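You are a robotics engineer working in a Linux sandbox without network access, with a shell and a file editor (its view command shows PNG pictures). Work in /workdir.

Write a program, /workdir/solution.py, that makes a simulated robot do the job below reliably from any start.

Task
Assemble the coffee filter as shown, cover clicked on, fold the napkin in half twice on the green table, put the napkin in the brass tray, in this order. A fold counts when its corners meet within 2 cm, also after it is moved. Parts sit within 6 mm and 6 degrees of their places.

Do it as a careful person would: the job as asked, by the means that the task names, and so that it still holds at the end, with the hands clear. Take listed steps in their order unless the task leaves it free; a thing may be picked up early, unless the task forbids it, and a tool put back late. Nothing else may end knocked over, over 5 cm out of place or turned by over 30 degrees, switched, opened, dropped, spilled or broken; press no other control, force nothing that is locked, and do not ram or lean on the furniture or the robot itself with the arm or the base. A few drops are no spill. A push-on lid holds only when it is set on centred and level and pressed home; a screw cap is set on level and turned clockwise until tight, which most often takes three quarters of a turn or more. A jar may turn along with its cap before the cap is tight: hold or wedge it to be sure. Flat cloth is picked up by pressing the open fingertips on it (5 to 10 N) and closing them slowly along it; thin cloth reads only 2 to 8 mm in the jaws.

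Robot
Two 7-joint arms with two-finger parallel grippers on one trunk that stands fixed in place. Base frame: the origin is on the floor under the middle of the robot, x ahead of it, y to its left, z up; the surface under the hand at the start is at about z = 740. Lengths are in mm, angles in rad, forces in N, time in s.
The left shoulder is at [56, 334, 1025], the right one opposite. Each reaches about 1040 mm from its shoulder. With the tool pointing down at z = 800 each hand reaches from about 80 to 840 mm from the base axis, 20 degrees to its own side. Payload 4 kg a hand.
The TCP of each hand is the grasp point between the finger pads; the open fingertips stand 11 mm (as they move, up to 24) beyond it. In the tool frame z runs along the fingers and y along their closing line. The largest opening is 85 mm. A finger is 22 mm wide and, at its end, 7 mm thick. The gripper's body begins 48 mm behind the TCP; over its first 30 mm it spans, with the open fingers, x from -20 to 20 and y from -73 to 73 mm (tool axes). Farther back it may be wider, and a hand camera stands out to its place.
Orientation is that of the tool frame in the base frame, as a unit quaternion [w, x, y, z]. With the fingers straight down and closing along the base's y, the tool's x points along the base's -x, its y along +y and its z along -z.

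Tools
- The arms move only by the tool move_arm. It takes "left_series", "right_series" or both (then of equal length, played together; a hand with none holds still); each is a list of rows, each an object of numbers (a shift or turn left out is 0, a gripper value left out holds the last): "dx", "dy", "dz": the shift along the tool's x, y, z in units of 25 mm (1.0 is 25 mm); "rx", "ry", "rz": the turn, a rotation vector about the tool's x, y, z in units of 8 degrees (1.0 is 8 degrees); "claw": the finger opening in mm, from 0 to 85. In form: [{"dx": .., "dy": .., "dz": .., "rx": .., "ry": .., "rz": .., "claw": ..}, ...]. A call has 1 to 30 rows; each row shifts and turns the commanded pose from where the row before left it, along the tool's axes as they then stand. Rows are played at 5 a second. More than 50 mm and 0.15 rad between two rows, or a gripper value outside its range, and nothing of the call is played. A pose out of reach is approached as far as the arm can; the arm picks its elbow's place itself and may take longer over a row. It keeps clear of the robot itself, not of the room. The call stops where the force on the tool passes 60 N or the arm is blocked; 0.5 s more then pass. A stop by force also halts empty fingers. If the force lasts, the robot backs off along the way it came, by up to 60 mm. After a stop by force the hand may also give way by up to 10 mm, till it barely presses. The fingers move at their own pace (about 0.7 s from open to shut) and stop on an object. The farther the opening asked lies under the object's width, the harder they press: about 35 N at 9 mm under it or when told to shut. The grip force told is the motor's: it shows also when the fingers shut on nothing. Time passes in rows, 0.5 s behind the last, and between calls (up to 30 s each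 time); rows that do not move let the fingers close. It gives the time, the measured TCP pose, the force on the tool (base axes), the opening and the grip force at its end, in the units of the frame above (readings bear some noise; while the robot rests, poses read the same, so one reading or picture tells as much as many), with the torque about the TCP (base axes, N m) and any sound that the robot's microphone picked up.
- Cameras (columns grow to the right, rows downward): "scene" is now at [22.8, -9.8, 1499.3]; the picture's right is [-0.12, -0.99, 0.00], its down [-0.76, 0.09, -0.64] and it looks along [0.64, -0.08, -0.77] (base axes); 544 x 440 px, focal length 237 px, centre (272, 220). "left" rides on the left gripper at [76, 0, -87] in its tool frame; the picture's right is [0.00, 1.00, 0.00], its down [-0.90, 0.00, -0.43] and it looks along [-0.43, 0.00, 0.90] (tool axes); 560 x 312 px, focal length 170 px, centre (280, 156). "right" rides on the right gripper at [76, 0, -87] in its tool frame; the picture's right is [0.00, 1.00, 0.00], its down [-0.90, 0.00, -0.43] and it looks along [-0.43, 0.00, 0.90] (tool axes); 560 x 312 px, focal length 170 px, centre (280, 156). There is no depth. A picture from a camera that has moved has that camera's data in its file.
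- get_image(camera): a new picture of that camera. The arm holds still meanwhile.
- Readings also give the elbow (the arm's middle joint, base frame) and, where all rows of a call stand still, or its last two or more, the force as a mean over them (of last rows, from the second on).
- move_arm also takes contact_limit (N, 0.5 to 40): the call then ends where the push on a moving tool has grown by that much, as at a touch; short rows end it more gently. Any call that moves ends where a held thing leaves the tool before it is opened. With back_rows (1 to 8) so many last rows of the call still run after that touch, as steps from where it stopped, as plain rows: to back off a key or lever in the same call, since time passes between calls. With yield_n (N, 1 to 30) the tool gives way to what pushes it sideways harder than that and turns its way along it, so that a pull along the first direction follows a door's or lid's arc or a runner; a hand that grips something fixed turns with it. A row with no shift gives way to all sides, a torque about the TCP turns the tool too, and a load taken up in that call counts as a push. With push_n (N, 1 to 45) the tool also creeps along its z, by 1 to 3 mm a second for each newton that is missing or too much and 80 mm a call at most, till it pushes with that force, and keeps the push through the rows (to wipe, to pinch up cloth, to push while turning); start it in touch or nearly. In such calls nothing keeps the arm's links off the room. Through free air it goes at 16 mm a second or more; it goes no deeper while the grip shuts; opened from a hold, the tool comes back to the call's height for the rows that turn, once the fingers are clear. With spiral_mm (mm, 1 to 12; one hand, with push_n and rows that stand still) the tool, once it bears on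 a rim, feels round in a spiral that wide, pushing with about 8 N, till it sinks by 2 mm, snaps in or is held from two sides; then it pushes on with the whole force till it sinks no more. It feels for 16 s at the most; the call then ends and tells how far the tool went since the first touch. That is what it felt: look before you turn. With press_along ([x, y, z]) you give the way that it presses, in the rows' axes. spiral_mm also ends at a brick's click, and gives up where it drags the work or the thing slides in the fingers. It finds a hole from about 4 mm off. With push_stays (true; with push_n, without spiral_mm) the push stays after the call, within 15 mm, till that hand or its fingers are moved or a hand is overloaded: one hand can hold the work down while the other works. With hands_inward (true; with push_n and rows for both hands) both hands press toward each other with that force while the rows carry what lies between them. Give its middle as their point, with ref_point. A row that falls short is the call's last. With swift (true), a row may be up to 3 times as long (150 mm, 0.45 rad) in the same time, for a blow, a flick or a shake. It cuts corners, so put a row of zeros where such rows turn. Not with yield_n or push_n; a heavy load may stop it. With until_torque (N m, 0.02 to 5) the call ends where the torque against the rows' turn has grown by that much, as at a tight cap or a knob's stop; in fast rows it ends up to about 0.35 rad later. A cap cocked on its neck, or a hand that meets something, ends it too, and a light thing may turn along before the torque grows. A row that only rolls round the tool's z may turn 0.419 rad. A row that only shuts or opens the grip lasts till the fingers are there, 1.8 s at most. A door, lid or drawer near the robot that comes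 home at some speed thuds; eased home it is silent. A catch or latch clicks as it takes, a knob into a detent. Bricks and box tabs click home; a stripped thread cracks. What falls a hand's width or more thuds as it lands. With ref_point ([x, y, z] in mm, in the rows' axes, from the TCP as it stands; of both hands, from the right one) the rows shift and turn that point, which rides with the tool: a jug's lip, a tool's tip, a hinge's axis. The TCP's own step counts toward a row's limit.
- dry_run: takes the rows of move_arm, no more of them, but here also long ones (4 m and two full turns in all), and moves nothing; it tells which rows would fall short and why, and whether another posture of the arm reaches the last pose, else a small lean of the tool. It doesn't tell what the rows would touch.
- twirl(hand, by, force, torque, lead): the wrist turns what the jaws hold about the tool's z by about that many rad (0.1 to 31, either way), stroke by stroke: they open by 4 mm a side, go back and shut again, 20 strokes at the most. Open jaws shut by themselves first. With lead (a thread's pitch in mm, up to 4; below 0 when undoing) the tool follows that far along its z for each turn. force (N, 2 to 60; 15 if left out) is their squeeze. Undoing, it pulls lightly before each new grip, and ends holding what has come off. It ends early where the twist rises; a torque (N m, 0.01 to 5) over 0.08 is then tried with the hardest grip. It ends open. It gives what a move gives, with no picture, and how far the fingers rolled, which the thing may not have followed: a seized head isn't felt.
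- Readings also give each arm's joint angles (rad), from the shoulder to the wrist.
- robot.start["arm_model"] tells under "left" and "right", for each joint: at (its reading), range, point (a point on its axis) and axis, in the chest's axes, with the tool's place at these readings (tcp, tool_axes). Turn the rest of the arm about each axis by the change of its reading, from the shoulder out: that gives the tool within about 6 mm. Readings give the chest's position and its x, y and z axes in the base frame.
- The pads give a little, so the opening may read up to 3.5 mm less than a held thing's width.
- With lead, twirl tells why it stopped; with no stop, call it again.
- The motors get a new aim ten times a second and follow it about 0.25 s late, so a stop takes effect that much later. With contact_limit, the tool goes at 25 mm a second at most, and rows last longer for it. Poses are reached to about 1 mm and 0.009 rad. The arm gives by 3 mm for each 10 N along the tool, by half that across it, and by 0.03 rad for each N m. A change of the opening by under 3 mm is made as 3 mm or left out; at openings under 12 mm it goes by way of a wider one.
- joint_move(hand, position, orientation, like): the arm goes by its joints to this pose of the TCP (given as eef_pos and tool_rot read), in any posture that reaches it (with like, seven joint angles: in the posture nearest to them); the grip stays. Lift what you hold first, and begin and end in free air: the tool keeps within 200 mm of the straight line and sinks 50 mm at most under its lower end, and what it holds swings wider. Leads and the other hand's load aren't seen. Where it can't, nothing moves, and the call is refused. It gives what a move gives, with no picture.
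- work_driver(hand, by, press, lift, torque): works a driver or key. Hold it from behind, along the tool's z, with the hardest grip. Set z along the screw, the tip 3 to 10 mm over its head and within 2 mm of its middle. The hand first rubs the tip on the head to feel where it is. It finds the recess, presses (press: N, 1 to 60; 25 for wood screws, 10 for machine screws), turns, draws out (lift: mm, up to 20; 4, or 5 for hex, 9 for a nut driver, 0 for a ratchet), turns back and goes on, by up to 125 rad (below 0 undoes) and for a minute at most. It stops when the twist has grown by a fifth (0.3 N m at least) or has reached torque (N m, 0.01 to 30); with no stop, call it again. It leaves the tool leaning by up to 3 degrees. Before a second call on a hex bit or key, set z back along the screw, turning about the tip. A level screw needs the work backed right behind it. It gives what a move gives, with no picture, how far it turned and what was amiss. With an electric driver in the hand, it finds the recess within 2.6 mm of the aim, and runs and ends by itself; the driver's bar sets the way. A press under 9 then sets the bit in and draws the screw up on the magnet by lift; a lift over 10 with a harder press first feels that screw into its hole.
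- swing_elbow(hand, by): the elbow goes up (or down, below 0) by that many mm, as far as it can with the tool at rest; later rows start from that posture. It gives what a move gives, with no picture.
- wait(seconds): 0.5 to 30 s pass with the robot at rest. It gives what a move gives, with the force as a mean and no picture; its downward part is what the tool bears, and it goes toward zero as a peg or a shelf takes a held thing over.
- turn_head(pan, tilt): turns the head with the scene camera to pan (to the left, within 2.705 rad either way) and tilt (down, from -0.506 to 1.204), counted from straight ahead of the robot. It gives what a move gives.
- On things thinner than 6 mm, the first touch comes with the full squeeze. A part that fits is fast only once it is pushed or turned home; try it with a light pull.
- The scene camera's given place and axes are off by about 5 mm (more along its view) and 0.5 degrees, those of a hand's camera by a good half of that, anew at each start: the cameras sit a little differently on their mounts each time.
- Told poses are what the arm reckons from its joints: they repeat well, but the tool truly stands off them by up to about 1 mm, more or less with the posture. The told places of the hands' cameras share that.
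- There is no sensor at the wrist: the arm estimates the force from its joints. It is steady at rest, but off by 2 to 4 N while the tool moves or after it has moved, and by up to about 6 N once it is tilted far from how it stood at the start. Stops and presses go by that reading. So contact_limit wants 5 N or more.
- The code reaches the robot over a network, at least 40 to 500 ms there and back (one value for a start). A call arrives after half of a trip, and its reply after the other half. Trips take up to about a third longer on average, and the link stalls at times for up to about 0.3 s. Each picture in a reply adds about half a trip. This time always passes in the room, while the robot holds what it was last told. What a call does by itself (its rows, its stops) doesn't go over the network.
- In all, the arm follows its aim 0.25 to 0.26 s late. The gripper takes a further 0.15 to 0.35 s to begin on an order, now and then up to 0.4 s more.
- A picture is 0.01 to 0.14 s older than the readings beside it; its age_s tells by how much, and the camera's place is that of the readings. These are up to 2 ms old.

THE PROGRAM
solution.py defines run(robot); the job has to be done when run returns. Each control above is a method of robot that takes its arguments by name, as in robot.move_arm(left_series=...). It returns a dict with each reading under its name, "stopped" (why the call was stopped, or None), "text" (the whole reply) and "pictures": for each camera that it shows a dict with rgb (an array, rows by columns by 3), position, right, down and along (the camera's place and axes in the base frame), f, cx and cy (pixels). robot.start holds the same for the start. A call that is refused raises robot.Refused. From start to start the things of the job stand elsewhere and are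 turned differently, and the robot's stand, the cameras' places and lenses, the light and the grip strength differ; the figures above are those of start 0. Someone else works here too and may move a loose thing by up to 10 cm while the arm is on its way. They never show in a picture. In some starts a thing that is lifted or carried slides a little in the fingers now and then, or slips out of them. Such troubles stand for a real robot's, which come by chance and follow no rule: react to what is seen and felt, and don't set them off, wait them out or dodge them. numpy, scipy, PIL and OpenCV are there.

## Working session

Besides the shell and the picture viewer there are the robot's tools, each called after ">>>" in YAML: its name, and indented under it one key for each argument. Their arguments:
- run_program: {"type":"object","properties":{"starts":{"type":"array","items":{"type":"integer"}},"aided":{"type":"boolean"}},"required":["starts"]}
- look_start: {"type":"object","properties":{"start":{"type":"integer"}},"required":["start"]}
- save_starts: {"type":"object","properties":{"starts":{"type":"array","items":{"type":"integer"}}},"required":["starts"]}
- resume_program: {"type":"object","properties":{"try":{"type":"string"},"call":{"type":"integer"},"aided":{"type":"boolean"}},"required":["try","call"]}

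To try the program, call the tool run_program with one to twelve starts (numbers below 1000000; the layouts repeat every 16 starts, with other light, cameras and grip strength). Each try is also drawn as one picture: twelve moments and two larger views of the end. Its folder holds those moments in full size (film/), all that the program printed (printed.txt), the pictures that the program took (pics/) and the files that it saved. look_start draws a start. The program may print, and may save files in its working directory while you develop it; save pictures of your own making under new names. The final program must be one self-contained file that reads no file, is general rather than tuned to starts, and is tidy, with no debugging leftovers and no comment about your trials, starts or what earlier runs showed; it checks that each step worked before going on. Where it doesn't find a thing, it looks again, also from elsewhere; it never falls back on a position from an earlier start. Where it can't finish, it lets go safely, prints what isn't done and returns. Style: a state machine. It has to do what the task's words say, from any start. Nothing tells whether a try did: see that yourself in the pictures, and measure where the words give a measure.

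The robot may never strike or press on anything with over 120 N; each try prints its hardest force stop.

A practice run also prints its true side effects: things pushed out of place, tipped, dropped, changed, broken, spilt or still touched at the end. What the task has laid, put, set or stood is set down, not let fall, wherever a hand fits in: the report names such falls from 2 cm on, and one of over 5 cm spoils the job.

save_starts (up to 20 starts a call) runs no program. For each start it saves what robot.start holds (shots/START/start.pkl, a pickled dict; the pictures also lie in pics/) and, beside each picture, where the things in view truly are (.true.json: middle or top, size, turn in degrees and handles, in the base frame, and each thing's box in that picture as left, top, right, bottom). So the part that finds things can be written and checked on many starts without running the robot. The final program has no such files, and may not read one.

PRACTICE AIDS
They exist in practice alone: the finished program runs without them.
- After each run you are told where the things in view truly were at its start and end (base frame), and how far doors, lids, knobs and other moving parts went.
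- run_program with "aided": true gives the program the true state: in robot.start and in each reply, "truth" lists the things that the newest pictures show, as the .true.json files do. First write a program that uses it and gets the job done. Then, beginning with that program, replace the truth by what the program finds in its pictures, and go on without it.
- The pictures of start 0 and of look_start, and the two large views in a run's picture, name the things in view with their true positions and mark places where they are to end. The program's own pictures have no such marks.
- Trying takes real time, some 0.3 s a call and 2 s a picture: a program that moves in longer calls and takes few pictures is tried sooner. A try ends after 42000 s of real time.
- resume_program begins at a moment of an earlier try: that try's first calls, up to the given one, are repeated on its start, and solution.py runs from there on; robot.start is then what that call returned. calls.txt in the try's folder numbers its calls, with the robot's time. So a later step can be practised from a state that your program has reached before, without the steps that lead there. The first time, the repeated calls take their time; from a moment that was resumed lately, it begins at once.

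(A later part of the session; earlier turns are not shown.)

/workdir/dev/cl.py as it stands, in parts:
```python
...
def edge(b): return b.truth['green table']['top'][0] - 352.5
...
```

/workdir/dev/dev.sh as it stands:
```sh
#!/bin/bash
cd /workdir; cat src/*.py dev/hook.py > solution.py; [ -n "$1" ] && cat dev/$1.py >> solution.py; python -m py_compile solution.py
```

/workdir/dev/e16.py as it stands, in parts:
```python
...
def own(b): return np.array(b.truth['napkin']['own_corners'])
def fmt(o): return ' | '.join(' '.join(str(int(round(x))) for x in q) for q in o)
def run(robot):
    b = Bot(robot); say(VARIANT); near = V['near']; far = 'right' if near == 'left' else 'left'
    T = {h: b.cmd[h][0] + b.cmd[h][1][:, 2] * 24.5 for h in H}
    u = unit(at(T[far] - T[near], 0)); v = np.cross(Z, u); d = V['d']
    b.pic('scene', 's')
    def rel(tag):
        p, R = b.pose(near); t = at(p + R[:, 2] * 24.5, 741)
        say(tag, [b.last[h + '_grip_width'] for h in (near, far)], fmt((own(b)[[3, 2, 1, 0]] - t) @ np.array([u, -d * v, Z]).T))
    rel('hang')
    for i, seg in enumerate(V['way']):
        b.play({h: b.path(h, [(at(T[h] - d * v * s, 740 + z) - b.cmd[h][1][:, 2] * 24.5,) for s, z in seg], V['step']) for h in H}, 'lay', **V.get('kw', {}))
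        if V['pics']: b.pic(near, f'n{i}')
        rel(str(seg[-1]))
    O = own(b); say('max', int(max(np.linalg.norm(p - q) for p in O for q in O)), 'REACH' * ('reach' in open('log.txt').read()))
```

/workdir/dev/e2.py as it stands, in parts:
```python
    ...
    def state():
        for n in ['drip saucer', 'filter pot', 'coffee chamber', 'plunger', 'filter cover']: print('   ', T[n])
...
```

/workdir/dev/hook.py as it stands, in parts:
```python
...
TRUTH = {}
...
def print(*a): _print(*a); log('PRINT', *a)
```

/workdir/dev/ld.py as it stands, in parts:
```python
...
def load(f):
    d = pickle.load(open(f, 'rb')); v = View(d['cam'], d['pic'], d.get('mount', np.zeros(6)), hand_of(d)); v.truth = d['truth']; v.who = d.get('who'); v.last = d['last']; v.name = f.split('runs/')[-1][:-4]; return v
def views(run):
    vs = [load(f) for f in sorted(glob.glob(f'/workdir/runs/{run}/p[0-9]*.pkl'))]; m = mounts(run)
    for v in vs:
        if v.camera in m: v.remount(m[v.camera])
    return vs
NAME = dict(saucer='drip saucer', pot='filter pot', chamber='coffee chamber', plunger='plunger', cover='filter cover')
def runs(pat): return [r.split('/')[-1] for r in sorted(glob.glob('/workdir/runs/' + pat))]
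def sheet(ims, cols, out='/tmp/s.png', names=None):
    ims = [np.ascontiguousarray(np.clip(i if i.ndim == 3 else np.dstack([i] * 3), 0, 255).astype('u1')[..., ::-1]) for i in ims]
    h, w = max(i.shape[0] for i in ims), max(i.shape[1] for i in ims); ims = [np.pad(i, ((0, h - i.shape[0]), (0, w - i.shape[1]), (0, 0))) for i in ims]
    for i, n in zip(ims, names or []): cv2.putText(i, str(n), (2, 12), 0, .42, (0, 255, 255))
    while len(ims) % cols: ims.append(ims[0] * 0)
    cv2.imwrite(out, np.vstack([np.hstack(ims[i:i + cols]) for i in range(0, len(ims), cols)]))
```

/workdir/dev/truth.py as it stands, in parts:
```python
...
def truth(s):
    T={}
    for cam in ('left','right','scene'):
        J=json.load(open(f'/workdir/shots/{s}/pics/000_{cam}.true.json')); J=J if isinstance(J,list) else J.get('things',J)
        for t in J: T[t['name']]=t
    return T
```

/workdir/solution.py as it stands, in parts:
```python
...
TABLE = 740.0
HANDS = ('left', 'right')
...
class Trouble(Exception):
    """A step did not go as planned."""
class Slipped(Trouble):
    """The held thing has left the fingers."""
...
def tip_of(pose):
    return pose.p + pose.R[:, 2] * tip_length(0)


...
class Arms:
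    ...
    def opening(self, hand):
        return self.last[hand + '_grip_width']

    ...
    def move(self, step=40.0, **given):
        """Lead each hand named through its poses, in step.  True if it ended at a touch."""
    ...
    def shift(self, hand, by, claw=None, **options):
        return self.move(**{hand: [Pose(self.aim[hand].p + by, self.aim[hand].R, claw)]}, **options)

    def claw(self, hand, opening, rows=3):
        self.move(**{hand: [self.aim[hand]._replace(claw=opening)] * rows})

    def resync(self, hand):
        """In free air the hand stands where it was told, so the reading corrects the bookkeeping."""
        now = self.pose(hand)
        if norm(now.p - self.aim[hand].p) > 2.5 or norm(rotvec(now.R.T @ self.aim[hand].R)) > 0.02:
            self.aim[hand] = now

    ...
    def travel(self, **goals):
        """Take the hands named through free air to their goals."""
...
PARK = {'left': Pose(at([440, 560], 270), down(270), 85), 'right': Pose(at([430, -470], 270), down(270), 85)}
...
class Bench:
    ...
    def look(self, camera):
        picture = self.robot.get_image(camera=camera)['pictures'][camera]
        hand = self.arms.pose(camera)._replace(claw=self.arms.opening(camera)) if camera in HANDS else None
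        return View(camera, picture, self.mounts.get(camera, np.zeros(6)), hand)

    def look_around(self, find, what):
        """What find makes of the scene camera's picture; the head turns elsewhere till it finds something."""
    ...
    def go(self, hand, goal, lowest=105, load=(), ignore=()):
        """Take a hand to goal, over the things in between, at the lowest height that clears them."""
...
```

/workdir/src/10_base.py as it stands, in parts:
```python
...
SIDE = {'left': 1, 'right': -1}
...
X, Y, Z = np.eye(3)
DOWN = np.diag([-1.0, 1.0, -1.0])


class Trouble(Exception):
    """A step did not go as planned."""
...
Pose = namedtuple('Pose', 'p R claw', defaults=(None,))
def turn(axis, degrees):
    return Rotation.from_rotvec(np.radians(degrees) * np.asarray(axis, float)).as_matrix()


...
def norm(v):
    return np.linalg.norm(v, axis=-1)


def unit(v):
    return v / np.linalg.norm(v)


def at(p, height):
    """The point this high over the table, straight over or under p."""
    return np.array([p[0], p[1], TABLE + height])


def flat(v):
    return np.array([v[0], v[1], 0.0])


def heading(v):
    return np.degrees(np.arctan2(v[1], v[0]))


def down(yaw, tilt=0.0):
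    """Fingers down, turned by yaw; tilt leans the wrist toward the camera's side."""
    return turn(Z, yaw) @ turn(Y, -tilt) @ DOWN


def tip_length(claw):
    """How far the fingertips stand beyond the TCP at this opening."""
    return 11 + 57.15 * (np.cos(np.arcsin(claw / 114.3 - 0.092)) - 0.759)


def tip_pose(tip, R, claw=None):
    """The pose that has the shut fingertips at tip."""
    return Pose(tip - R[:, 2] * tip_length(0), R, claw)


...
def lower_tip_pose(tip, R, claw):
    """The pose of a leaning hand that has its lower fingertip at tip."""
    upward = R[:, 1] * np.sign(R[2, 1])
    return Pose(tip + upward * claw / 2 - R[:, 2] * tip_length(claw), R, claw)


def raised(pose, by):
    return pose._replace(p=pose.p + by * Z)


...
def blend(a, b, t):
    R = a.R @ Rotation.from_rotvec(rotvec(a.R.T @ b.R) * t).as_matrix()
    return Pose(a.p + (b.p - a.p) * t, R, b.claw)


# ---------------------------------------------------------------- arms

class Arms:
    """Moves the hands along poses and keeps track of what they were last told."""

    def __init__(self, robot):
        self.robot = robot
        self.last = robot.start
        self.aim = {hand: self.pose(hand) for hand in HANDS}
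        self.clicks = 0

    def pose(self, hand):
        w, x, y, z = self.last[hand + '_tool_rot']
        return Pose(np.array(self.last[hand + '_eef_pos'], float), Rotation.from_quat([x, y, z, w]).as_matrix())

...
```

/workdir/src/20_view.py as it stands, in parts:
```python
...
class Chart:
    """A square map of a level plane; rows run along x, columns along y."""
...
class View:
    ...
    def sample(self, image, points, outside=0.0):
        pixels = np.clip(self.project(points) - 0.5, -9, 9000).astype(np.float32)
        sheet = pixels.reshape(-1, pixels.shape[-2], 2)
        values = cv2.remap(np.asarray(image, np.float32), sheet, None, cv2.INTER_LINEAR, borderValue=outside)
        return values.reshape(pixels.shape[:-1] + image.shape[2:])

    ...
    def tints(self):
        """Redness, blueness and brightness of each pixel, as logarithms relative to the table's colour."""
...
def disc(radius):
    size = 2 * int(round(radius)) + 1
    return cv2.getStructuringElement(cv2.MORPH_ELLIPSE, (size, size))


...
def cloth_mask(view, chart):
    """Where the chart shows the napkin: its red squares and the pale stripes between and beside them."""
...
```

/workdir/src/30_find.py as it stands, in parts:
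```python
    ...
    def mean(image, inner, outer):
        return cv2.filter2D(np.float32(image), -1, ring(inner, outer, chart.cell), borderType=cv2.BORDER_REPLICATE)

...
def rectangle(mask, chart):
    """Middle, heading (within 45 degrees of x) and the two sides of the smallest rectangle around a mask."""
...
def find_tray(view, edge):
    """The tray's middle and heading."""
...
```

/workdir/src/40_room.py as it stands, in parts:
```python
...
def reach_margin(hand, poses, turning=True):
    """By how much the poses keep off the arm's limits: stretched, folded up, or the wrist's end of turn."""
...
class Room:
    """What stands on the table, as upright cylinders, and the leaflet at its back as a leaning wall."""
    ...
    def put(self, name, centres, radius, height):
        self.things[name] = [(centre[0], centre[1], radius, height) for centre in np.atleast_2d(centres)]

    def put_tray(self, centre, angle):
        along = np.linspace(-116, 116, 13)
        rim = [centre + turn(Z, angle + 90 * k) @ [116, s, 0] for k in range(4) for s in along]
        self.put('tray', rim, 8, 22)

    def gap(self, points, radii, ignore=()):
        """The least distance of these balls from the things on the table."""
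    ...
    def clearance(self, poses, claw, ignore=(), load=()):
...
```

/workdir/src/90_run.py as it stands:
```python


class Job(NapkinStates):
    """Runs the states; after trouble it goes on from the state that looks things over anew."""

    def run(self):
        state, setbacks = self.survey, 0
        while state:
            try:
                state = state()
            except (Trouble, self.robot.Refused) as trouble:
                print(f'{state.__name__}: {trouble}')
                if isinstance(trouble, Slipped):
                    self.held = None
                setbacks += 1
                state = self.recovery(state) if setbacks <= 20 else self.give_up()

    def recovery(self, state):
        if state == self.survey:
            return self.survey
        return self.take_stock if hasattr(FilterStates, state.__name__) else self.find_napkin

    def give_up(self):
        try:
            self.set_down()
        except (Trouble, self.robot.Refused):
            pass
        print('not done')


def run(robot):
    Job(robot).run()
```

View /tmp/s.png

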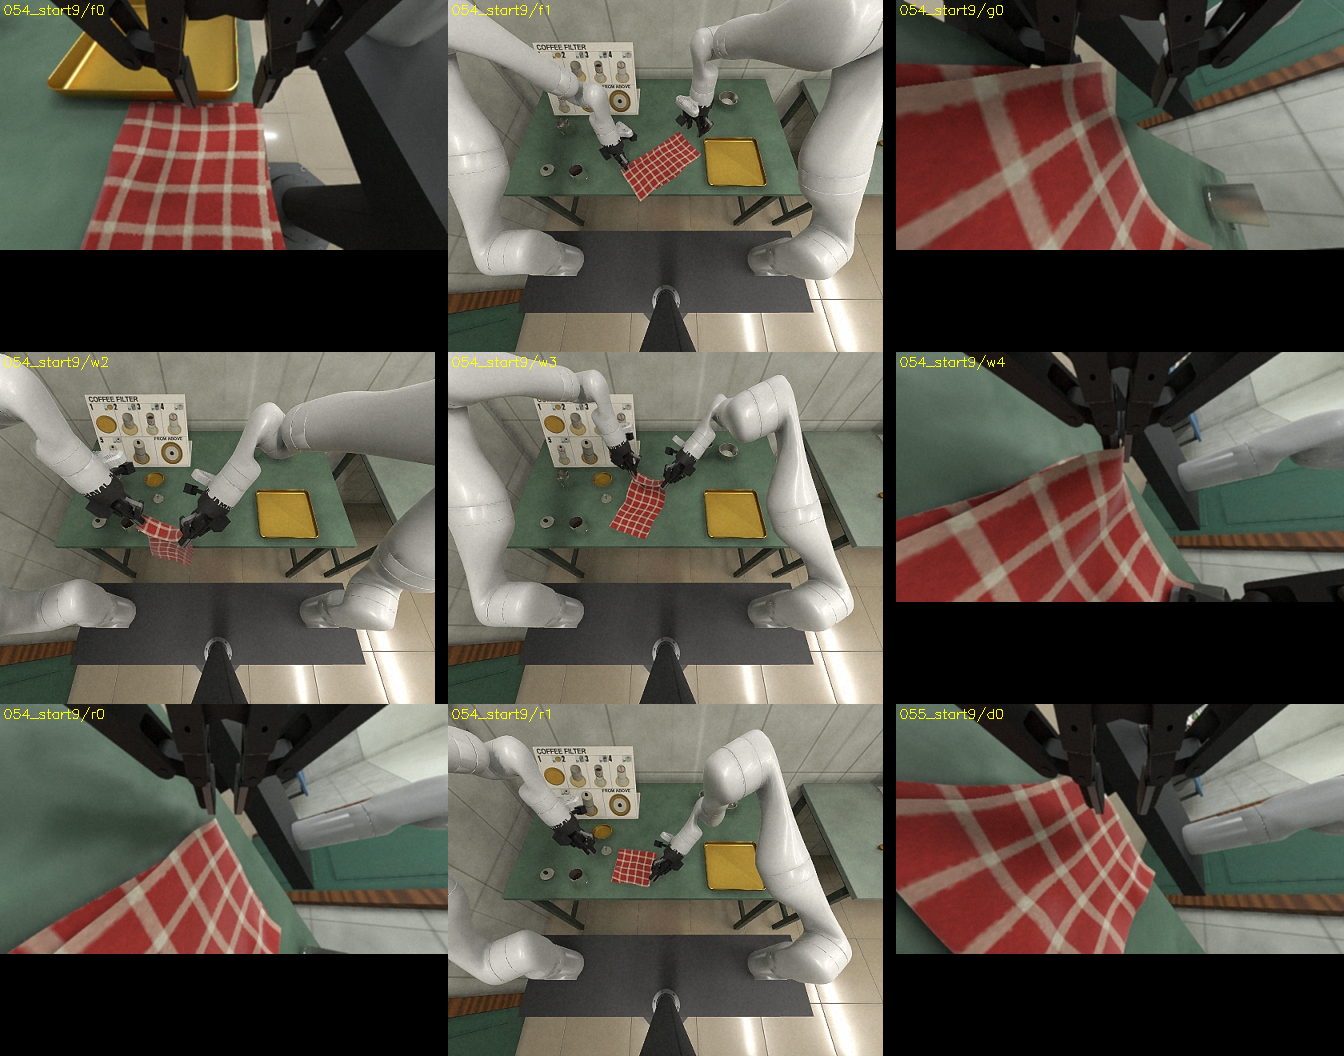

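```bash
cd /workdir; grep -E "w5|w6|off|shut|rise|w4" runs/054_start9/log.txt | grep right | cut -c1-120; cat > /tmp/t.py <<'E'
exec(open('/workdir/dev/ld.py').read())
ims=[];names=[]
for r in runs('06[01]_*'):
    vs=views(r); v=vs[0]; T=vs[-1].truth
    e=T['green table']['top'][0]-352.5; t=T['brass tray']; f=find_tray(v,e)
    print(r, f and (np.round(f[0][:2]-t['centre'][:2],1), round((f[1]-t['yaw']+45)%90-45,1)))
    if f is None: ims.append(v.rgb); names.append(r)
if ims: sheet(ims[:6],3,names=names)
E
python /tmp/t.py
```

```text
#14 48.8 rise right at [295.2 117.7 777.4] err [0.7 0.9 0.2] 0.4deg F [1.7, 1.4, -1.2] w 56.1 g 0.2
#16 51.6 shut right at [295.9  95.6 760.1] err [ 1.4  0.2 -0.1] 0.2deg F [1.2, 1.7, -0.1] w 1.7 g 29.0
#22 65.1 w4 right at [382.5  79.8 807.3] err [1.5 0.1 0.1] 0.4deg F [0.9, 2.1, 0.0] w 1.4 g 28.8
#24 66.6 w5 right at [352.7  87.9 773.3] err [0.7 0.4 0.1] 0.4deg F [1.1, 2.0, 0.5] w 1.4 g 28.7
#26 67.8 w6 right at [360.9  75.6 765.9] err [0.8 0.7 0.7] 0.4deg F [-0.3, 3.0, 0.3] w 1.4 g 28.5
#28 71.0 off right at [384.1  43.  792.3] err [1.2 0.7 1. ] 0.4deg F [-0.4, 2.0, -1.0] w 16.3 g 0.1
060_start0 (array([ 2.8, -1.8]), -0.5)
060_start1 (array([-0.4,  2.6]), -0.0)
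060_start3 (array([ 2.2, -0.8]), 0.4)
060_start4 (array([-0.8,  0.8]), -0.3)
060_start5 (array([-1. ,  0.5]), 0.0)
060_start6 (array([ 2. , -0.5]), -0.1)
060_start7 (array([ 1.9, -2.6]), -0.2)
061_start0 (array([ 2.4, -1.1]), -0.4)
061_start10 (array([-0.1,  1.7]), -0.4)
061_start11 (array([-0.4,  1.9]), -0.1)
061_start12 (array([2. , 2.8]), 0.1)
061_start13 (array([3. , 4.5]), 0.3)
061_start14 (array([1.3, 2.3]), 0.3)
061_start15 (array([ 0. , -0.4]), 0.1)
061_start4 (array([-0.9,  1. ]), -0.2)
061_start8 (array([ 1.3, -0.3]), -0.1)
061_start9 (array([-1.3, -0.3]), -0.0)
```

```bash
cd /workdir; cat > src/35_cloth.py <<'E'


def cloth_outline(view, centre, half):
    """Points along the napkin's outline near centre, where it meets the green table."""
    chart = Chart(centre, half, 1, 2)
    cloth = cloth_mask(view, chart).astype(np.uint8)
    seen = view.sample(view.clear, chart.points) > 0.9
    green = (np.abs(view.sample(view.tints[..., 0], chart.points, 1)) < 0.13) & seen
    reach = disc(2 + norm(view.place - centre) / view.focal)
    green = cv2.morphologyEx(green.astype(np.uint8), cv2.MORPH_OPEN, disc(2))
    return chart.points[(cloth > cv2.erode(cloth, disc(1))) & (cv2.dilate(green, reach) > 0) & seen]


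def fit_corner(outline, guess, sides=(90, 90), span=25):
    """The napkin's corner near guess, whose x and y axes run along the two sides that meet there."""
    local = (outline - guess.p) @ guess.R
    lines = []
    for k, length in enumerate(sides):
        along, across = local[:, k], local[:, 1 - k]
        near = (along > 10) & (along < length) & (np.abs(across) < span)
        offsets, slopes = np.meshgrid(np.arange(-span, span, 0.5), np.linspace(-0.2, 0.2, 21))
        misses = across[near] - offsets[..., None] - slopes[..., None] * along[near]
        votes = (np.exp(-(misses / 2) ** 2).sum(-1) * (1 - 4 * slopes ** 2)).ravel()
        if votes.max() < 12:
            return None
        lines.append((offsets.flat[votes.argmax()], slopes.flat[votes.argmax()]))
    (y0, dy), (x0, dx) = lines
    x = (x0 + dx * y0) / (1 - dx * dy)
    return Pose(at(guess.p + guess.R @ [x, y0 + dy * x, 0], 0), guess.R @ turn(Z, np.degrees(dy - dx) / 2))
E
cat > /tmp/t.py <<'E'
exec(open('/workdir/dev/ld.py').read())
import collections
res=collections.defaultdict(list)
for r in runs('06[01]_*')[::2]:
    vs=views(r)[:4]
    C=np.array(vs[0].truth['napkin']['own_corners']); c=C.mean(0)
    u=C[2]+C[3]-C[0]-C[1]; a=heading(u)
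    for v in vs:
        o=cloth_outline(v,c,260); out=[]
        for k in range(4):
            F=turn(Z,a+[-90,0,90,180][k]); g=fit_corner(o,Pose(at(C[k]+[5,-6,0],0),F))
            if g: res[v.camera=='scene',k].append([*((g.p-C[k])@turn(Z,a))[:2],(heading(g.R[:,0])-heading(F[:,0])+180)%360-180])
for k in sorted(res): print(k,len(res[k]),np.mean(res[k],0),np.std(res[k],0),np.abs(res[k]-np.mean(res[k],0)).max(0))
E
time python /tmp/t.py
```

```text
(False, 0) 12 [-1.  -0.3  1.7] [2.8 0.8 0.8] [5.1 1.3 1.7]
(False, 1) 14 [-0.4  0.4 -1.7] [2.4 1.2 0.8] [4.9 2.  1.7]
(False, 2) 8 [ 1.1 -0.6  1. ] [1.2 1.5 0.4] [2.  2.6 0.7]
(False, 3) 10 [ 1.7 -0.7  4.4] [1.2 1.3 0.7] [2.5 3.1 1.5]
(True, 0) 9 [-4.2 -0.   2.2] [1.4 0.7 0.2] [2.8 1.7 0.5]
(True, 1) 9 [-3.1 -1.4 -1.6] [1.7 1.4 0.4] [2.6 2.4 0.7]
(True, 2) 9 [ 3.  -2.4  0.8] [1.3 1.5 0.5] [2.6 2.5 1. ]
(True, 3) 8 [4.7 0.4 4.3] [2.  0.9 0.7] [4.2 1.4 1.4]
real	0m6.039s
user	0m5.765s
sys	0m0.673s
```

```bash
cd /workdir; cat > /tmp/t2.py <<'E'
exec(open('/workdir/dev/ld.py').read())
ims=[];names=[]
for r in runs('06[01]_*')[::2]:
    vs=views(r)[:4]
    C=np.array(vs[0].truth['napkin']['own_corners']); c=C.mean(0)
    u=C[2]+C[3]-C[0]-C[1]; a=heading(u)
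    for v in vs:
        o=cloth_outline(v,c,260)
        for k in (0,1):
            F=turn(Z,a+[-90,0,90,180][k]); g=fit_corner(o,Pose(at(C[k]+[5,-6,0],0),F))
            if g and (abs(((g.p-C[k])@turn(Z,a))[0])>3.5):
                ch=Chart(C[k]+F@[30,30,0],70,.5,1); im=v.sample(v.rgb,ch.points).copy()
                for p in o:
                    i,j=((p-ch.corner)[:2]/.5).round().astype(int)
                    if 0<=i<281 and 0<=j<281: im[i,j]=(0,255,255)
                i,j=((C[k]-ch.corner)[:2]/.5).round().astype(int); im[i-1:i+2,j-1:j+2]=(255,255,0)
                ims.append(im[::-1,::-1]); names.append(r[4:]+v.camera+str(np.round(((g.p-C[k])@turn(Z,a))[0],1)))
print(len(ims)); sheet(ims[:15],5,names=names)
E
python /tmp/t2.py
```

```text
19
```

View /tmp/s.png

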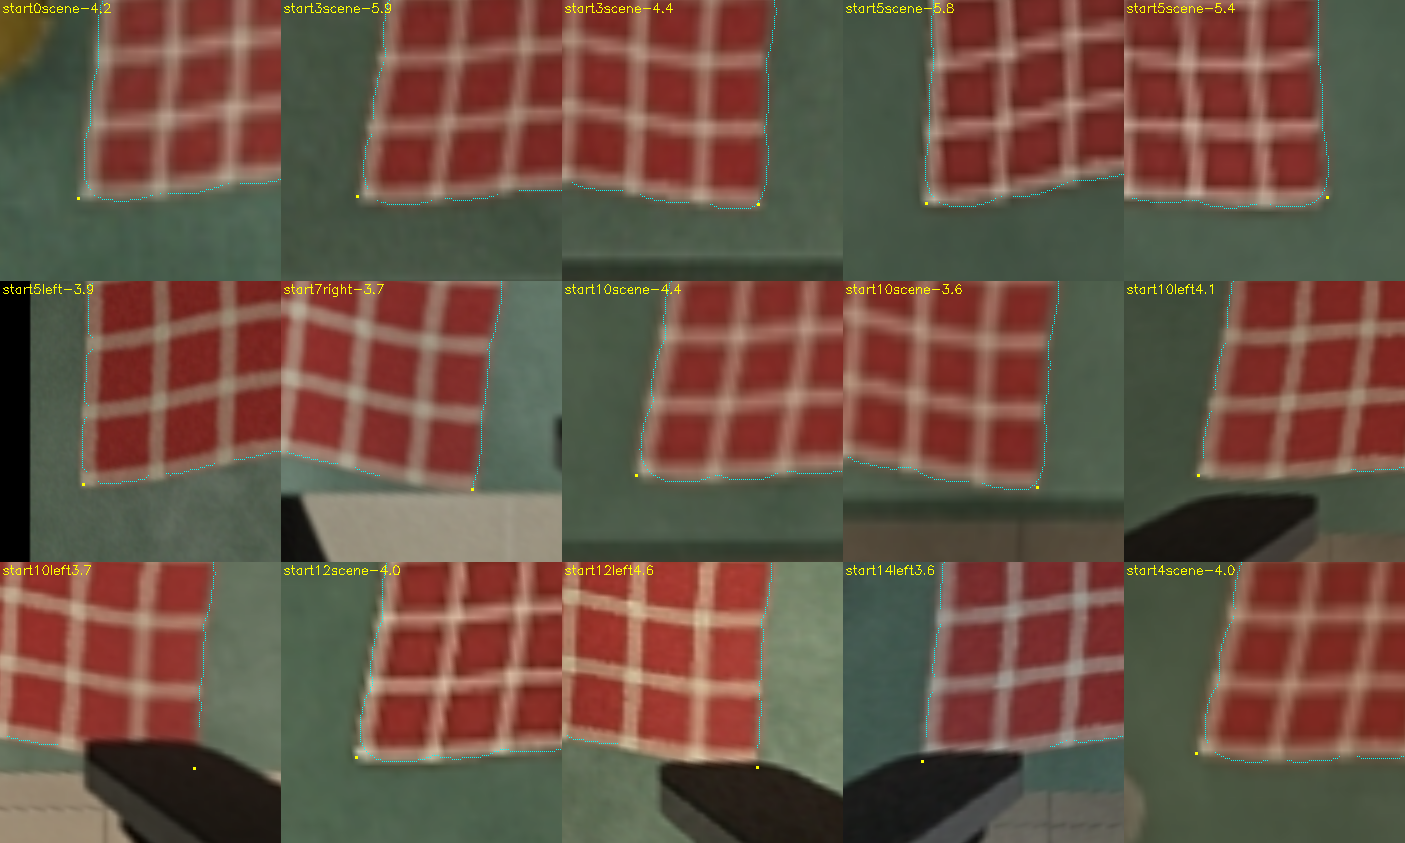

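```bash
cd /workdir; cat >> src/35_cloth.py <<'E'


def pinch_point(outline, middle, outward):
    """The point on the open napkin's midline, a little inside the side that lies outward of middle."""
    along, out = ((outline - middle) @ np.column_stack([np.cross(Z, outward), outward])).T
    side = out[(np.abs(along) < 12) & (np.abs(out - HALF) < 30)]
    if len(side) < 8:
        return None
    inside = np.median(side) - INSET
    ends = [along[(np.abs(out - inside) < 14) & (np.abs(along - end) < 30)] for end in (-HALF, HALF)]
    halves = [np.median(end) - np.sign(end[0]) * HALF for end in ends if len(end) >= 8]
    return at(middle + inside * outward + np.mean(halves) * np.cross(Z, outward), 0) if halves else None


def find_cloth(view, edge):
    """Middle, heading and sides of the rectangle that the napkin covers."""
    chart = Chart([edge + 230, 0], 620, 2, 2)
    cloth = cloth_mask(view, chart)
    return rectangle(cloth, chart) if cloth.sum() * chart.cell ** 2 > 100 ** 2 else None
E
python - <<'E'
s=open('/workdir/src/10_base.py').read()
s=s.replace("DOWN = np.diag([-1.0, 1.0, -1.0])\n","DOWN = np.diag([-1.0, 1.0, -1.0])\nHALF = 171.5  # half the napkin's side\nINSET = 22.0  # how far inside its sides it is pinched\n")
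s=s.replace('''    return Pose(a.p + (b.p - a.p) * t, R, b.claw)
''','''    return Pose(a.p + (b.p - a.p) * t, R, b.claw)


def between(poses, count=3):
    """The poses and some more on the way from each to the next."""
    return poses[:1] + [blend(a, b, (i + 1) / count) for a, b in zip(poses, poses[1:]) for i in range(count)]


def carried(pose, old, new):
    """The pose, taken along by a frame that goes from old to new."""
    R = new.R @ old.R.T
    return Pose(new.p + R @ (pose.p - old.p), R @ pose.R, pose.claw)
''')
open('/workdir/src/10_base.py','w').write(s)
E
cat > src/70_fold.py <<'E'


# ---------------------------------------------------------------- the ways of the folds
#
# First fold: the napkin is pinched at both ends of its midline and lifted, so that its halves hang side by side.
# It is laid down as a strip, which is then turned till its left open corner stands over the table's edge.
# Second fold: the right hand takes that corner by its faces, the left keeps the end of the first fold; the strip
# is laid out anew and doubled.  The pack is drawn to the edge, taken by all four corners and carried to the tray.

LAID, TURNED, DOUBLED = -90.0, -50.0, -15.0  # headings of the strip's long open side
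OVERHANG = {'strip': 33.0, 'pack': 26.0}
PINCH, JAWS = 44.0, 56.0  # openings before a pinch and before a grip by the faces
Plan = namedtuple('Plan', 'lean laid turned doubled last')


def frame(corner, angle):
    """The folded napkin's frame: at its open corner, x along the long open side, y toward the first fold."""
    return Pose(at(corner, 0), turn(Z, angle))


def spot(origin, along, across, height=0.0):
    return origin.p + origin.R @ [along, across, height]


def shifted(origin, along, across, height=0.0):
    return Pose(spot(origin, along, across, height), origin.R)


def border(origin, length):
    """Points around a napkin that is folded to this length."""
    steps = np.linspace(0, 1, 9)
    return np.array([spot(origin, length * a, HALF * b, 2) for t in steps for a, b in ((t, 0), (t, 1), (0, t), (1, t))])


def leaning(lean, yaw=0.0):
    """Fingers pointing down and to the left, one above the other."""
    return turn(Z, yaw) @ turn(X, lean) @ down(180)


def pinch_pose(hand, point, angle, height):
    return Pose(at(point, height + tip_length(PINCH)), down(angle + 90 * SIDE[hand]), PINCH)


def laying_poses(hand, laid, lean, span=2 * (HALF - INSET)):
    """From hanging the napkin beyond the table's edge to laying it down as a strip, fold last."""
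    along, lean, last = (31, 15, 20) if hand == 'left' else (31 + span, lean, 25)
    way = ((-29, 185, 0), (-29, 115, 0), (26, 80, 0.5), (108, 38, 1), (142, last, 1))
    return [tip_pose(spot(laid, along, across, height), turn(Y, lean * share) @ down(90 * SIDE[hand]))
            for across, height, share in way]


def pin_pose(strip, height):
    """The right hand with its fingertips on the far end of the strip."""
    return Pose(spot(strip, 314, 44, height + tip_length(50)), strip.R @ DOWN, 50)


def entry_poses(corner, edge, overhang):
    """From above a corner that stands over the table's edge to having the lower finger under it."""
    tip = np.array([min(corner[0] + overhang - 15, edge - 14), corner[1] + 15, 0])
    way = ((48, 60, 30), (48, 20, 33), (44, -20, 38), (0, -20, 45), (0, 6, 45))
    return [lower_tip_pose(at(tip - back * Y, height), leaning(lean), JAWS) for back, height, lean in way]


def spreading_frames(turned, doubled):
    """The way of the held end while the strip is lifted, hung beyond the edge and laid out from there."""
    return ([shifted(turned, along, 0, height) for along, height in ((10, 60), (60, 200), (50, 345))]
            + [shifted(doubled, along, 0, height)
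               for along, height in ((-70, 345), (-55, 295), (-20, 252), (20, 225), (220, 125), (240, 115))])


def doubling_frames(bottom):
    """The way of the held end back over the lying end, whose open corner is bottom."""
    return [shifted(bottom, along, 0, height) for along, height in ((160, 135), (100, 115), (30, 50), (-4, 16), (-10, 8))]


def drag_poses(pack, goal, height=0.0):
    """Where the lower fingertip begins and ends to draw the pack to goal without turning it."""
    start = spot(pack, HALF / 2, HALF / 2, height) + 50 * unit(goal - pack.p)
    return [lower_tip_pose(tip, leaning(45, DOUBLED - TURNED), 30) for tip in (start, start + goal - pack.p)]


def tray_poses(tray, angle):
    """The right hand's way while it lowers the hanging pack along the tray's diagonal, its sides at this heading."""
    diagonal = turn(Z, angle + 45) @ X
    way = ((150, 269), (150, 239), (100, 194), (-60, 54), (-95, 36))
    return [tip_pose(at(tray + along * diagonal, height), leaning(45, angle - DOUBLED)) for along, height in way]


def crowding(room, left=(), right=(), cloth=(), claw=20):
    """A measure of how near these poses and this cloth come to the things on the table and to the arms' limits."""
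    margins = [room.gap(np.concatenate(cloth), 0) + 10] if len(cloth) else []
    for hand, poses in (('left', left), ('right', right)):
        if poses:
            margins += [room.clearance(poses, claw), reach_margin(hand, poses) + 10]
    return sum(max(25 - margin, 0) ** 2 for margin in margins)


def held_poses(laid, turned):
    """The hands on the turned strip, as if its held end lay flat on the table."""
    left = carried(laying_poses('left', laid, 0)[-1], laid, turned)
    right = tip_pose(turned.p + [OVERHANG['strip'] - 15, 15, 0], leaning(45))
    return {'left': raised(left, -16), 'right': right}


def plan_strip(room, y):
    """Where to lay the strip and where to turn it to, and the right hand's lean as it lays it."""
    options = []
    for y_turned in np.arange(y - 200, y + 260, 15):
        turned = frame([room.edge - OVERHANG['strip'], y_turned], TURNED)
        entry = crowding(room, right=entry_poses(turned.p, room.edge, OVERHANG['strip']), claw=JAWS)
        for offset in (74, 45, 105):
            laid = frame([room.edge + 4, y_turned + offset], LAID)
            frames = between([laid, turned], 2)
            left = laying_poses('left', laid, 0)
            cost = entry + crowding(room, left + [carried(left[-1], laid, to) for to in frames],
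                                    [pin_pose(to, 0) for to in frames], [border(to, 2 * HALF) for to in frames])
            cost += abs(offset - 74) + abs(laid.p[1] - HALF - y) / 10
            options += [(cost + crowding(room, right=laying_poses('right', laid, lean)) + 8 * (45 - lean), lean, laid, turned)
                        for lean in (45, 40, 35, 30)]
    log('plan strip', min(option[0] for option in options))
    return min(options, key=lambda option: option[0])[1:]


def plan_pack(room, hands, turned):
    """Where to lay the strip out for the second fold, and where to draw the pack's corner over the edge."""
    lasts = [at([room.edge - OVERHANG['pack'], y], 0) for y in np.arange(turned.p[1] - 260, turned.p[1] + 200, 15)]
    entries = [crowding(room, right=entry_poses(last, room.edge, OVERHANG['pack']), claw=JAWS,
                        cloth=[border(frame(last, DOUBLED), HALF)]) for last in lasts]
    options = []
    for y in np.arange(turned.p[1] - 200, turned.p[1] + 200, 15):
        doubled = frame([room.edge - 40, y], DOUBLED)
        pack = shifted(doubled, 85, 35)
        frames = between(spreading_frames(turned, doubled)[2:] + doubling_frames(pack), 2)
        cost = crowding(room, cloth=[border(shifted(pack, -20, 0), HALF + 40)], claw=8,
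                        **{hand: [carried(pose, turned, to) for to in frames] for hand, pose in hands.items()})
        options += [(cost + entry + abs(pack.p[1] - 40 - last[1]) + abs(y + 40 - turned.p[1]) / 10, doubled, last)
                    for last, entry in zip(lasts, entries)]
    log('plan pack', min(option[0] for option in options))
    return min(options, key=lambda option: option[0])[1:]


def plan_tray(room, tray, angle):
    """The heading at which the pack is best laid into the tray."""
    options = [(crowding(room, right=tray_poses(tray, angle + quarter + skew), claw=16) + 5 * abs(skew) + abs(quarter) / 3,
                angle + quarter + skew) for quarter in (0, -90, 90) for skew in (0, -6, 6, -12, 12)]
    log('plan tray', min(options), angle)
    return min(options)[1]
E
cat > /tmp/t.py <<'E'
exec(open('/workdir/dev/ld.py').read())
def log(*a): print('  ',a[1] if len(a)<3 else a[1:],end='')
log=lambda *a: print(np.round(a[1]),end=' ')
for s in range(16):
    r=(runs(f'061_start{s}') or runs(f'060_start{s}') or runs(f'058_start{s}'))[0]
    T=load(sorted(glob.glob(f'/workdir/runs/{r}/p[0-9]*.pkl'))[-1]).truth; e=T['green table']['top'][0]-352.5
    room=Room(e); c=T['drip saucer']['centre']; room.put('s',c,45,12); room.put('st',c,30,138)
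    t=T['brass tray']; ang=(t['yaw']+45)%90-45; room.put_tray(at(t['centre'],0),ang)
    t0=time.time(); print(s,e,end=': ')
    lean,laid,turned=plan_strip(room,T['napkin']['centre'][1]); doubled,last=plan_pack(room,held_poses(laid,turned),turned); a=plan_tray(room,at(t['centre'],0),ang)
    print('| nap',T['napkin']['centre'][1],'lean',lean,'yc',laid.p[1]-174,'yR',turned.p[1],'yR2',doubled.p[1],'last',last[1],'tray',a-ang,'%.1fs'%(time.time()-t0))
E
python /tmp/t.py
```

```text
0 360.5: 3.0 9.0 [104. -67.] | nap -95.0 lean 45 yc -125.0 yR -25.0 yR2 -135.0 last -165.0 tray -90.0 0.5s
1 260.5: 3.0 8.0 [229.  -8.] | nap -62.0 lean 45 yc -32.0 yR 68.0 yR2 93.0 last 63.0 tray -12.0 0.4s
2 209.5: 0.0 60.0 [74. -7.] | nap 22.0 lean 45 yc 22.0 yR 122.0 yR2 72.0 last 102.0 tray 0.0 0.4s
3 409.5: 120.0 17.0 [104. -61.] | nap 38.0 lean 30 yc 38.0 yR 138.0 yR2 -47.0 last -77.0 tray -90.0 0.4s
4 359.5: 0.0 2.0 [211. -88.] | nap -9.0 lean 45 yc -9.0 yR 91.0 yR2 56.0 last 26.0 tray -90.0 0.4s
5 410.5: 81.0 11.0 [104. -76.] | nap -12.0 lean 35 yc -27.0 yR 73.0 yR2 -52.0 last -82.0 tray -90.0 0.4s
6 209.5: 4.0 10.0 [74. -8.] | nap 67.0 lean 45 yc 22.0 yR 122.0 yR2 132.0 last 102.0 tray 0.0 0.4s
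7 259.5: 0.0 19.0 [148.  -2.] | nap 80.0 lean 45 yc 80.0 yR 180.0 yR2 85.0 last 70.0 tray 0.0 0.4s
8 309.5: 0.0 2.0 [ 74. -24.] | nap 89.0 lean 45 yc 89.0 yR 189.0 yR2 154.0 last 124.0 tray 0.0 0.4s
9 309.5: 2.0 2.0 [74. -1.] | nap 23.0 lean 45 yc 38.0 yR 138.0 yR2 103.0 last 73.0 tray 0.0 0.4s
10 359.5: 40.0 3.0 [ 78. -22.] | nap 74.0 lean 40 yc 74.0 yR 174.0 yR2 124.0 last 94.0 tray 0.0 0.4s
11 309.5: 3.0 67.0 [ 74. -15.] | nap -63.0 lean 45 yc -33.0 yR 67.0 yR2 -43.0 last -13.0 tray 0.0 0.4s
12 209.5: 0.0 7.0 [74.  1.] | nap 27.0 lean 45 yc 27.0 yR 127.0 yR2 137.0 last 107.0 tray 0.0 0.4s
13 360.5: 3.0 7.0 [ 104. -120.] | nap -51.0 lean 45 yc -81.0 yR 19.0 yR2 -76.0 last -106.0 tray -90.0 0.4s
14 359.5: 41.0 2.0 [ 104. -104.] | nap 88.0 lean 40 yc 73.0 yR 173.0 yR2 138.0 last 108.0 tray -90.0 0.4s
15 359.5: 43.0 3.0 [ 74. -10.] | nap 79.0 lean 40 yc 79.0 yR 179.0 yR2 129.0 last 99.0 tray 0.0 0.4s
```

```bash
cd /workdir; cat > src/80_napkin.py <<'E'


class NapkinStates(FilterStates):
    """The states that fold the napkin twice and put it in the tray."""

    def __init__(self, robot):
        super().__init__(robot)
        self.tray = self.tray_angle = None
        self.angle = 0.0
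        self.lean = self.laid = self.turned = self.last = None
        self.corner = None
        self.hands = {}

    def check_hold(self, *hands):
        nap(self)
        for hand in hands:
            if self.arms.opening(hand) < 0.8:
                raise Slipped(f'the napkin is not in the {hand} hand')

    def corner_near(self, camera, guess, sides=(60, 60)):
        corner = fit_corner(cloth_outline(self.look(camera), guess.p, max(sides) + 60), guess, sides)
        nap(self, corner, guess)
        if corner is None:
            raise Trouble("the napkin's corner is not where it should be")
        return corner

    def locate_tray(self):
        (self.tray, self.tray_angle), view = self.look_around(lambda view: find_tray(view, self.room.edge), 'tray')
        self.room.put_tray(self.tray, self.tray_angle)

    def find_napkin(self):
        """Clear the view, and look where the tray and the napkin lie."""
        for hand in HANDS:
            self.go(hand, PARK[hand])
        self.locate_tray()
        (self.napkin, self.angle, sides), _ = self.look_around(lambda view: find_cloth(view, self.room.edge), 'napkin')
        log('cloth', self.napkin, self.angle, sides)
        return self.pinch_napkin

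    def pinch_napkin(self):
        """Pinch the open napkin at both ends of its midline."""
        arms, middle, angle = self.arms, self.napkin, self.angle
        points = {hand: middle + turn(Z, angle) @ Y * SIDE[hand] * (HALF - INSET) for hand in HANDS}
        arms.travel(**{hand: pinch_pose(hand, points[hand], angle, 170) for hand in HANDS})
        for _ in range(3):
            arms.move(**{hand: [pinch_pose(hand, points[hand], angle, 18)] for hand in HANDS})
            before = points
            points = {hand: pinch_point(cloth_outline(self.look(hand), middle, 260), middle, turn(Z, angle) @ Y * SIDE[hand])
                      for hand in HANDS}
            if any(point is None for point in points.values()):
                raise Trouble('the napkin is not where it was')
            middle, angle = (points['left'] + points['right']) / 2, heading(points['left'] - points['right']) - 89.1
            nap(self, points=points, angle=angle)
            if max(norm(points[hand] - before[hand]) for hand in HANDS) < 12:
                break
        arms.move(**{hand: [pinch_pose(hand, points[hand], angle, height) for height in (13.5, 6.5, 3)] for hand in HANDS})
        openings = [PINCH] * 3 + list(np.linspace(PINCH, 13, 7)[1:]) + [0]
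        arms.move(**{hand: [arms.aim[hand]._replace(claw=claw) for claw in openings] for hand in HANDS}, push_n=8)
        self.check_hold(*HANDS)
        self.napkin, self.angle = middle, angle
        return self.lay_strip

    def lay_strip(self):
        """Lift the napkin till its halves hang side by side, and lay it down folded, wiping it over the table's edge."""
        arms = self.arms
        self.lean, self.laid, self.turned = plan_strip(self.room, self.napkin[1])
        arms.move(**{hand: [Pose(at(arms.aim[hand].p, 70), arms.aim[hand].R)] for hand in HANDS}, step=25)
        for hand in HANDS:
            arms.resync(hand)
        self.check_hold(*HANDS)
        span = norm(arms.aim['left'].p - arms.aim['right'].p)
        back = turn(Z, self.angle) @ X * (self.room.edge - 25 - self.napkin[0])
        ways = {}
        for hand in HANDS:
            top = arms.aim[hand]._replace(p=at(arms.aim[hand].p, 204))
            ways[hand] = [top, top._replace(p=top.p + back + 5 * Z), *laying_poses(hand, self.laid, self.lean, span)]
        arms.move(**{hand: way[:4] for hand, way in ways.items()}, step=25)
        self.check_hold(*HANDS)
        arms.move(**{hand: way[4:] for hand, way in ways.items()}, step=20)
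        self.check_hold(*HANDS)
        arms.claw('right', 20)
        arms.shift('right', -40 * arms.aim['right'].R[:, 2], step=25)
        self.corner = self.laid
        return self.turn_strip

    def turn_strip(self):
        """Slide the strip round, held by the left hand and pinned by the right, till its corner is over the edge."""
        arms, now = self.arms, self.corner
        self.go('right', pin_pose(now, 45), lowest=60)
        arms.move(right=[pin_pose(now, height) for height in (13, 6, 3, 0.5)])
        count = int(norm(pin_pose(now, 0).p - pin_pose(self.turned, 0).p) / 11) + 3
        frames = [blend(now, self.turned, (1 - np.cos(t)) / 2) for t in np.linspace(0, np.pi, count + 1)[1:]]
        arms.move(**{hand: [carried(arms.aim[hand], now, to) for to in frames] for hand in HANDS})
        arms.shift('right', 20 * Z, step=20)
        self.go('right', entry_poses(self.turned.p, self.room.edge, OVERHANG['strip'])[0])
        self.corner = self.corner_near('right', self.turned, (110, 100))
        if abs(self.corner.p[0] - self.turned.p[0] + 2) > 7:
            return self.turn_strip
        return self.grip_strip

    def grip_faces(self, overhang):
        """Bring the lower finger under the overhanging corner, lift it a little and shut the upper finger on it."""
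        arms = self.arms
        *way, under, lifted = entry_poses(self.corner.p, self.room.edge, overhang)
        arms.move(right=way)
        arms.move(right=[under], step=20)
        arms.move(right=[lifted], step=6)
        tip = lifted.p + lifted.R @ [0, -np.sign(lifted.R[2, 1]) * JAWS / 2, tip_length(JAWS)]
        shut = lower_tip_pose(tip, lifted.R, 2)._replace(claw=0)
        arms.move(right=[lower_tip_pose(tip, lifted.R, claw) for claw in (48, 39, 30, 21, 13)] + [shut] * 4)
        self.check_hold('right')
        self.look('right')

    def let_go(self, lift):
        """Open the leaning right hand a little and draw its lower finger out from under the cloth."""
        arms = self.arms
        tip, R = tip_of(arms.aim['right']), arms.aim['right'].R
        back = -unit(flat(R[:, 2]))
        arms.move(right=[lower_tip_pose(tip, R, 16)] * 4
                  + [lower_tip_pose(tip + 40 * back, R, 16), lower_tip_pose(tip + 45 * back + lift * Z, R, 16)], step=12)

    def carry_end(self, frames):
        self.arms.move(**{hand: [carried(pose, self.turned, to) for to in frames] for hand, pose in self.hands.items()}, step=25)
        self.check_hold(*HANDS)

    def grip_strip(self):
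        """Take both layers of the strip's open corner."""
        self.grip_faces(OVERHANG['strip'])
        self.turned = frame(self.corner.p, TURNED)
        self.hands = {hand: raised(self.arms.aim[hand], -by) for hand, by in (('left', 16), ('right', 6))}
        return self.double_strip

    def double_strip(self):
        """Lay the strip out anew by its held end, and bring that end back onto the other."""
        arms = self.arms
        doubled, self.last = plan_pack(self.room, self.hands, self.turned)
        self.carry_end(spreading_frames(self.turned, doubled))
        bottom = self.corner_near('scene', frame(spot(doubled, 60, 40), DOUBLED - 5))
        self.carry_end(doubling_frames(frame(bottom.p, DOUBLED))[:2])
        bottom = self.corner_near('scene', shifted(bottom, 10, 0))
        self.carry_end(doubling_frames(frame(bottom.p, DOUBLED))[2:3])
        bottom = self.corner_near('scene', shifted(bottom, 5, 0), (40, 90))
        self.carry_end(doubling_frames(frame(bottom.p, DOUBLED))[3:])
        self.let_go(20)
        arms.claw('left', 20, rows=1)
        arms.shift('left', 40 * Z, step=20)
        self.go('left', PARK['left'])
        self.corner = bottom
        return self.draw_pack

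    def draw_pack(self):
        """Press a fingertip on the pack and draw it till its open corner stands over the table's edge."""
        arms = self.arms
        self.go('right', lower_tip_pose(spot(self.corner, 0, -20, 70), leaning(25, DOUBLED - TURNED), 30), lowest=70)
        pack = self.corner_near('right', self.corner)
        self.look('scene')
        start, end = drag_poses(pack, self.last)
        arms.move(right=[raised(start, 45), raised(start, 15)], step=25)
        if not arms.move(right=[raised(start, -3)], step=4, contact_limit=6):
            raise Trouble('the pack was not felt')
        arms.move(right=[end._replace(p=at(end.p, arms.aim['right'].p[2] - TABLE))], step=8)
        arms.shift('right', 30 * Z, step=15)
        self.corner = pack._replace(p=self.last)
        return self.grip_pack

    def grip_pack(self):
        """Take all four layers of the pack's open corner."""
        self.go('right', entry_poses(self.corner.p, self.room.edge, OVERHANG['pack'])[0], lowest=70)
        nap(self, self.corner)
        self.look('right')
        self.locate_tray()
        self.grip_faces(OVERHANG['pack'])
        return self.carry_pack

    def carry_pack(self):
        """Lift the pack by its corner, lower it along the tray's diagonal and let go."""
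        arms, start = self.arms, self.arms.aim['right']
        inward = self.corner.R @ [1, 1, 0]
        arms.move(right=[start._replace(p=start.p + by * inward + height * Z) for by, height in ((10, 50), (80, 170), (100, 260))], step=25)
        self.check_hold('right')
        way = tray_poses(self.tray, plan_tray(self.room, self.tray, self.tray_angle))
        arms.move(right=way[:2], step=30)
        self.check_hold('right')
        arms.move(right=way[2:], step=20)
        self.check_hold('right')
        self.let_go(60)
        self.go('right', PARK['right'])
        self.look('scene')
        nap(self, tray=True)
E
python - <<'E'
s=open('/workdir/dev/hook.py').read()
s=s.replace("def run(robot):","""def fmt(o): return ' | '.join(' '.join(str(int(round(x))) for x in q) for q in o)
def nap(job, corner=None, guess=None, points=None, angle=None, tray=False):
    import sys
    if 'napkin' not in TRUTH: return
    fr = sys._getframe(1); who = []
    while fr and len(who) < 3: who.append(f'{fr.f_code.co_name}:{fr.f_lineno}'); fr = fr.f_back
    O = np.array(TRUTH['napkin']['own_corners']); sp = int(max(norm(p - q) for p in O for q in O)); who = [w for w in who if not w.startswith(('check_hold', 'carry_end', 'corner_near'))][0]
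    if points:
        c = O.mean(0); a = heading(O[2] + O[3] - O[0] - O[1]); log('NAP', who, 'pinch uv', fmt([((points[h] - c) @ turn(Z, a))[:2] for h in HANDS]), 'angle err %.1f' % (angle - a))
    elif tray:
        t = TRUTH['brass tray']; log('NAP END', fmt((O - at(t['centre'], 0)) @ turn(Z, (t['yaw'] + 45) % 90 - 45)), 'spread', sp, 'top', TRUTH['napkin']['top_z'] - 740)
    elif corner is not None:
        log('NAP', who, 'in seen frame', fmt((O - corner.p) @ corner.R), 'seen', fmt([corner.p[:2] - [job.room.edge, 0]]), 'ang %.0f' % heading(corner.R[:, 0]), 'vs guess', guess and fmt([((corner.p - guess.p) @ guess.R)[:2]]), 'spread', sp)
    else:
        log('NAP', who, 'w', [job.arms.opening(h) for h in HANDS], fmt(O - at([job.room.edge, 0], 0)), 'spread', sp)

def run(robot):""")
open('/workdir/dev/hook.py','w').write(s)
s=open('/workdir/src/90_run.py').read()
s=s.replace("        return self.take_stock if hasattr(FilterStates, state.__name__) else self.find_napkin","        return self.take_stock if hasattr(FilterStates, state.__name__) else self.find_napkin if state in (self.find_napkin, self.pinch_napkin) else None")
open('/workdir/src/90_run.py','w').write(s)
E
dev/dev.sh; cp solution.py /tmp/sol_bak.py; cat >> solution.py <<'E'
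fit_corner = lambda o, g, *a: g
pinch_point = lambda o, m, w: m + 150 * w
E
python dev/mock.py 061_start9 2>&1 | tail; grep -E "NAP|PRINT|plan|Error|line" /tmp/mock/log.txt | cut -c1-150 | tail -32; dev/dev.sh
```

```text
stack_part: the plunger is not seen in its place
stack_part: the plunger is not seen in its place
stack_part: the plunger is not seen in its place
stack_part: the plunger is not seen in its place
stack_part: the plunger is not seen in its place
stack_part: the plunger is not seen in its place
stack_part: the plunger is not seen in its place
stack_part: the plunger is not seen in its place
stack_part: the plunger is not seen in its place
not done
PRINT stack_part: the plunger is not seen in its place
plan plunger (np.float64(91.77777777777777), 0, 260)
PRINT stack_part: the plunger is not seen in its place
plan plunger (np.float64(91.77777777777777), 0, 260)
PRINT stack_part: the plunger is not seen in its place
plan plunger (np.float64(91.77777777777777), 0, 260)
PRINT stack_part: the plunger is not seen in its place
plan plunger (np.float64(91.77777777777777), 0, 260)
PRINT stack_part: the plunger is not seen in its place
plan plunger (np.float64(91.77777777777777), 0, 260)
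PRINT stack_part: the plunger is not seen in its place
plan plunger (np.float64(91.77777777777777), 0, 260)
PRINT stack_part: the plunger is not seen in its place
plan plunger (np.float64(91.77777777777777), 0, 260)
PRINT stack_part: the plunger is not seen in its place
plan plunger (np.float64(91.77777777777777), 0, 260)
PRINT stack_part: the plunger is not seen in its place
plan plunger (np.float64(91.77777777777777), 0, 260)
PRINT stack_part: the plunger is not seen in its place
plan plunger (np.float64(91.77777777777777), 0, 260)
PRINT stack_part: the plunger is not seen in its place
plan plunger (np.float64(91.77777777777777), 0, 260)
PRINT stack_part: the plunger is not seen in its place
plan plunger (np.float64(91.77777777777777), 0, 260)
PRINT stack_part: the plunger is not seen in its place
plan plunger (np.float64(91.77777777777777), 0, 260)
PRINT stack_part: the plunger is not seen in its place
plan plunger (np.float64(91.77777777777777), 0, 260)
PRINT stack_part: the plunger is not seen in its place
plan plunger (np.float64(91.77777777777777), 0, 260)
PRINT stack_part: the plunger is not seen in its place
PRINT not done
```

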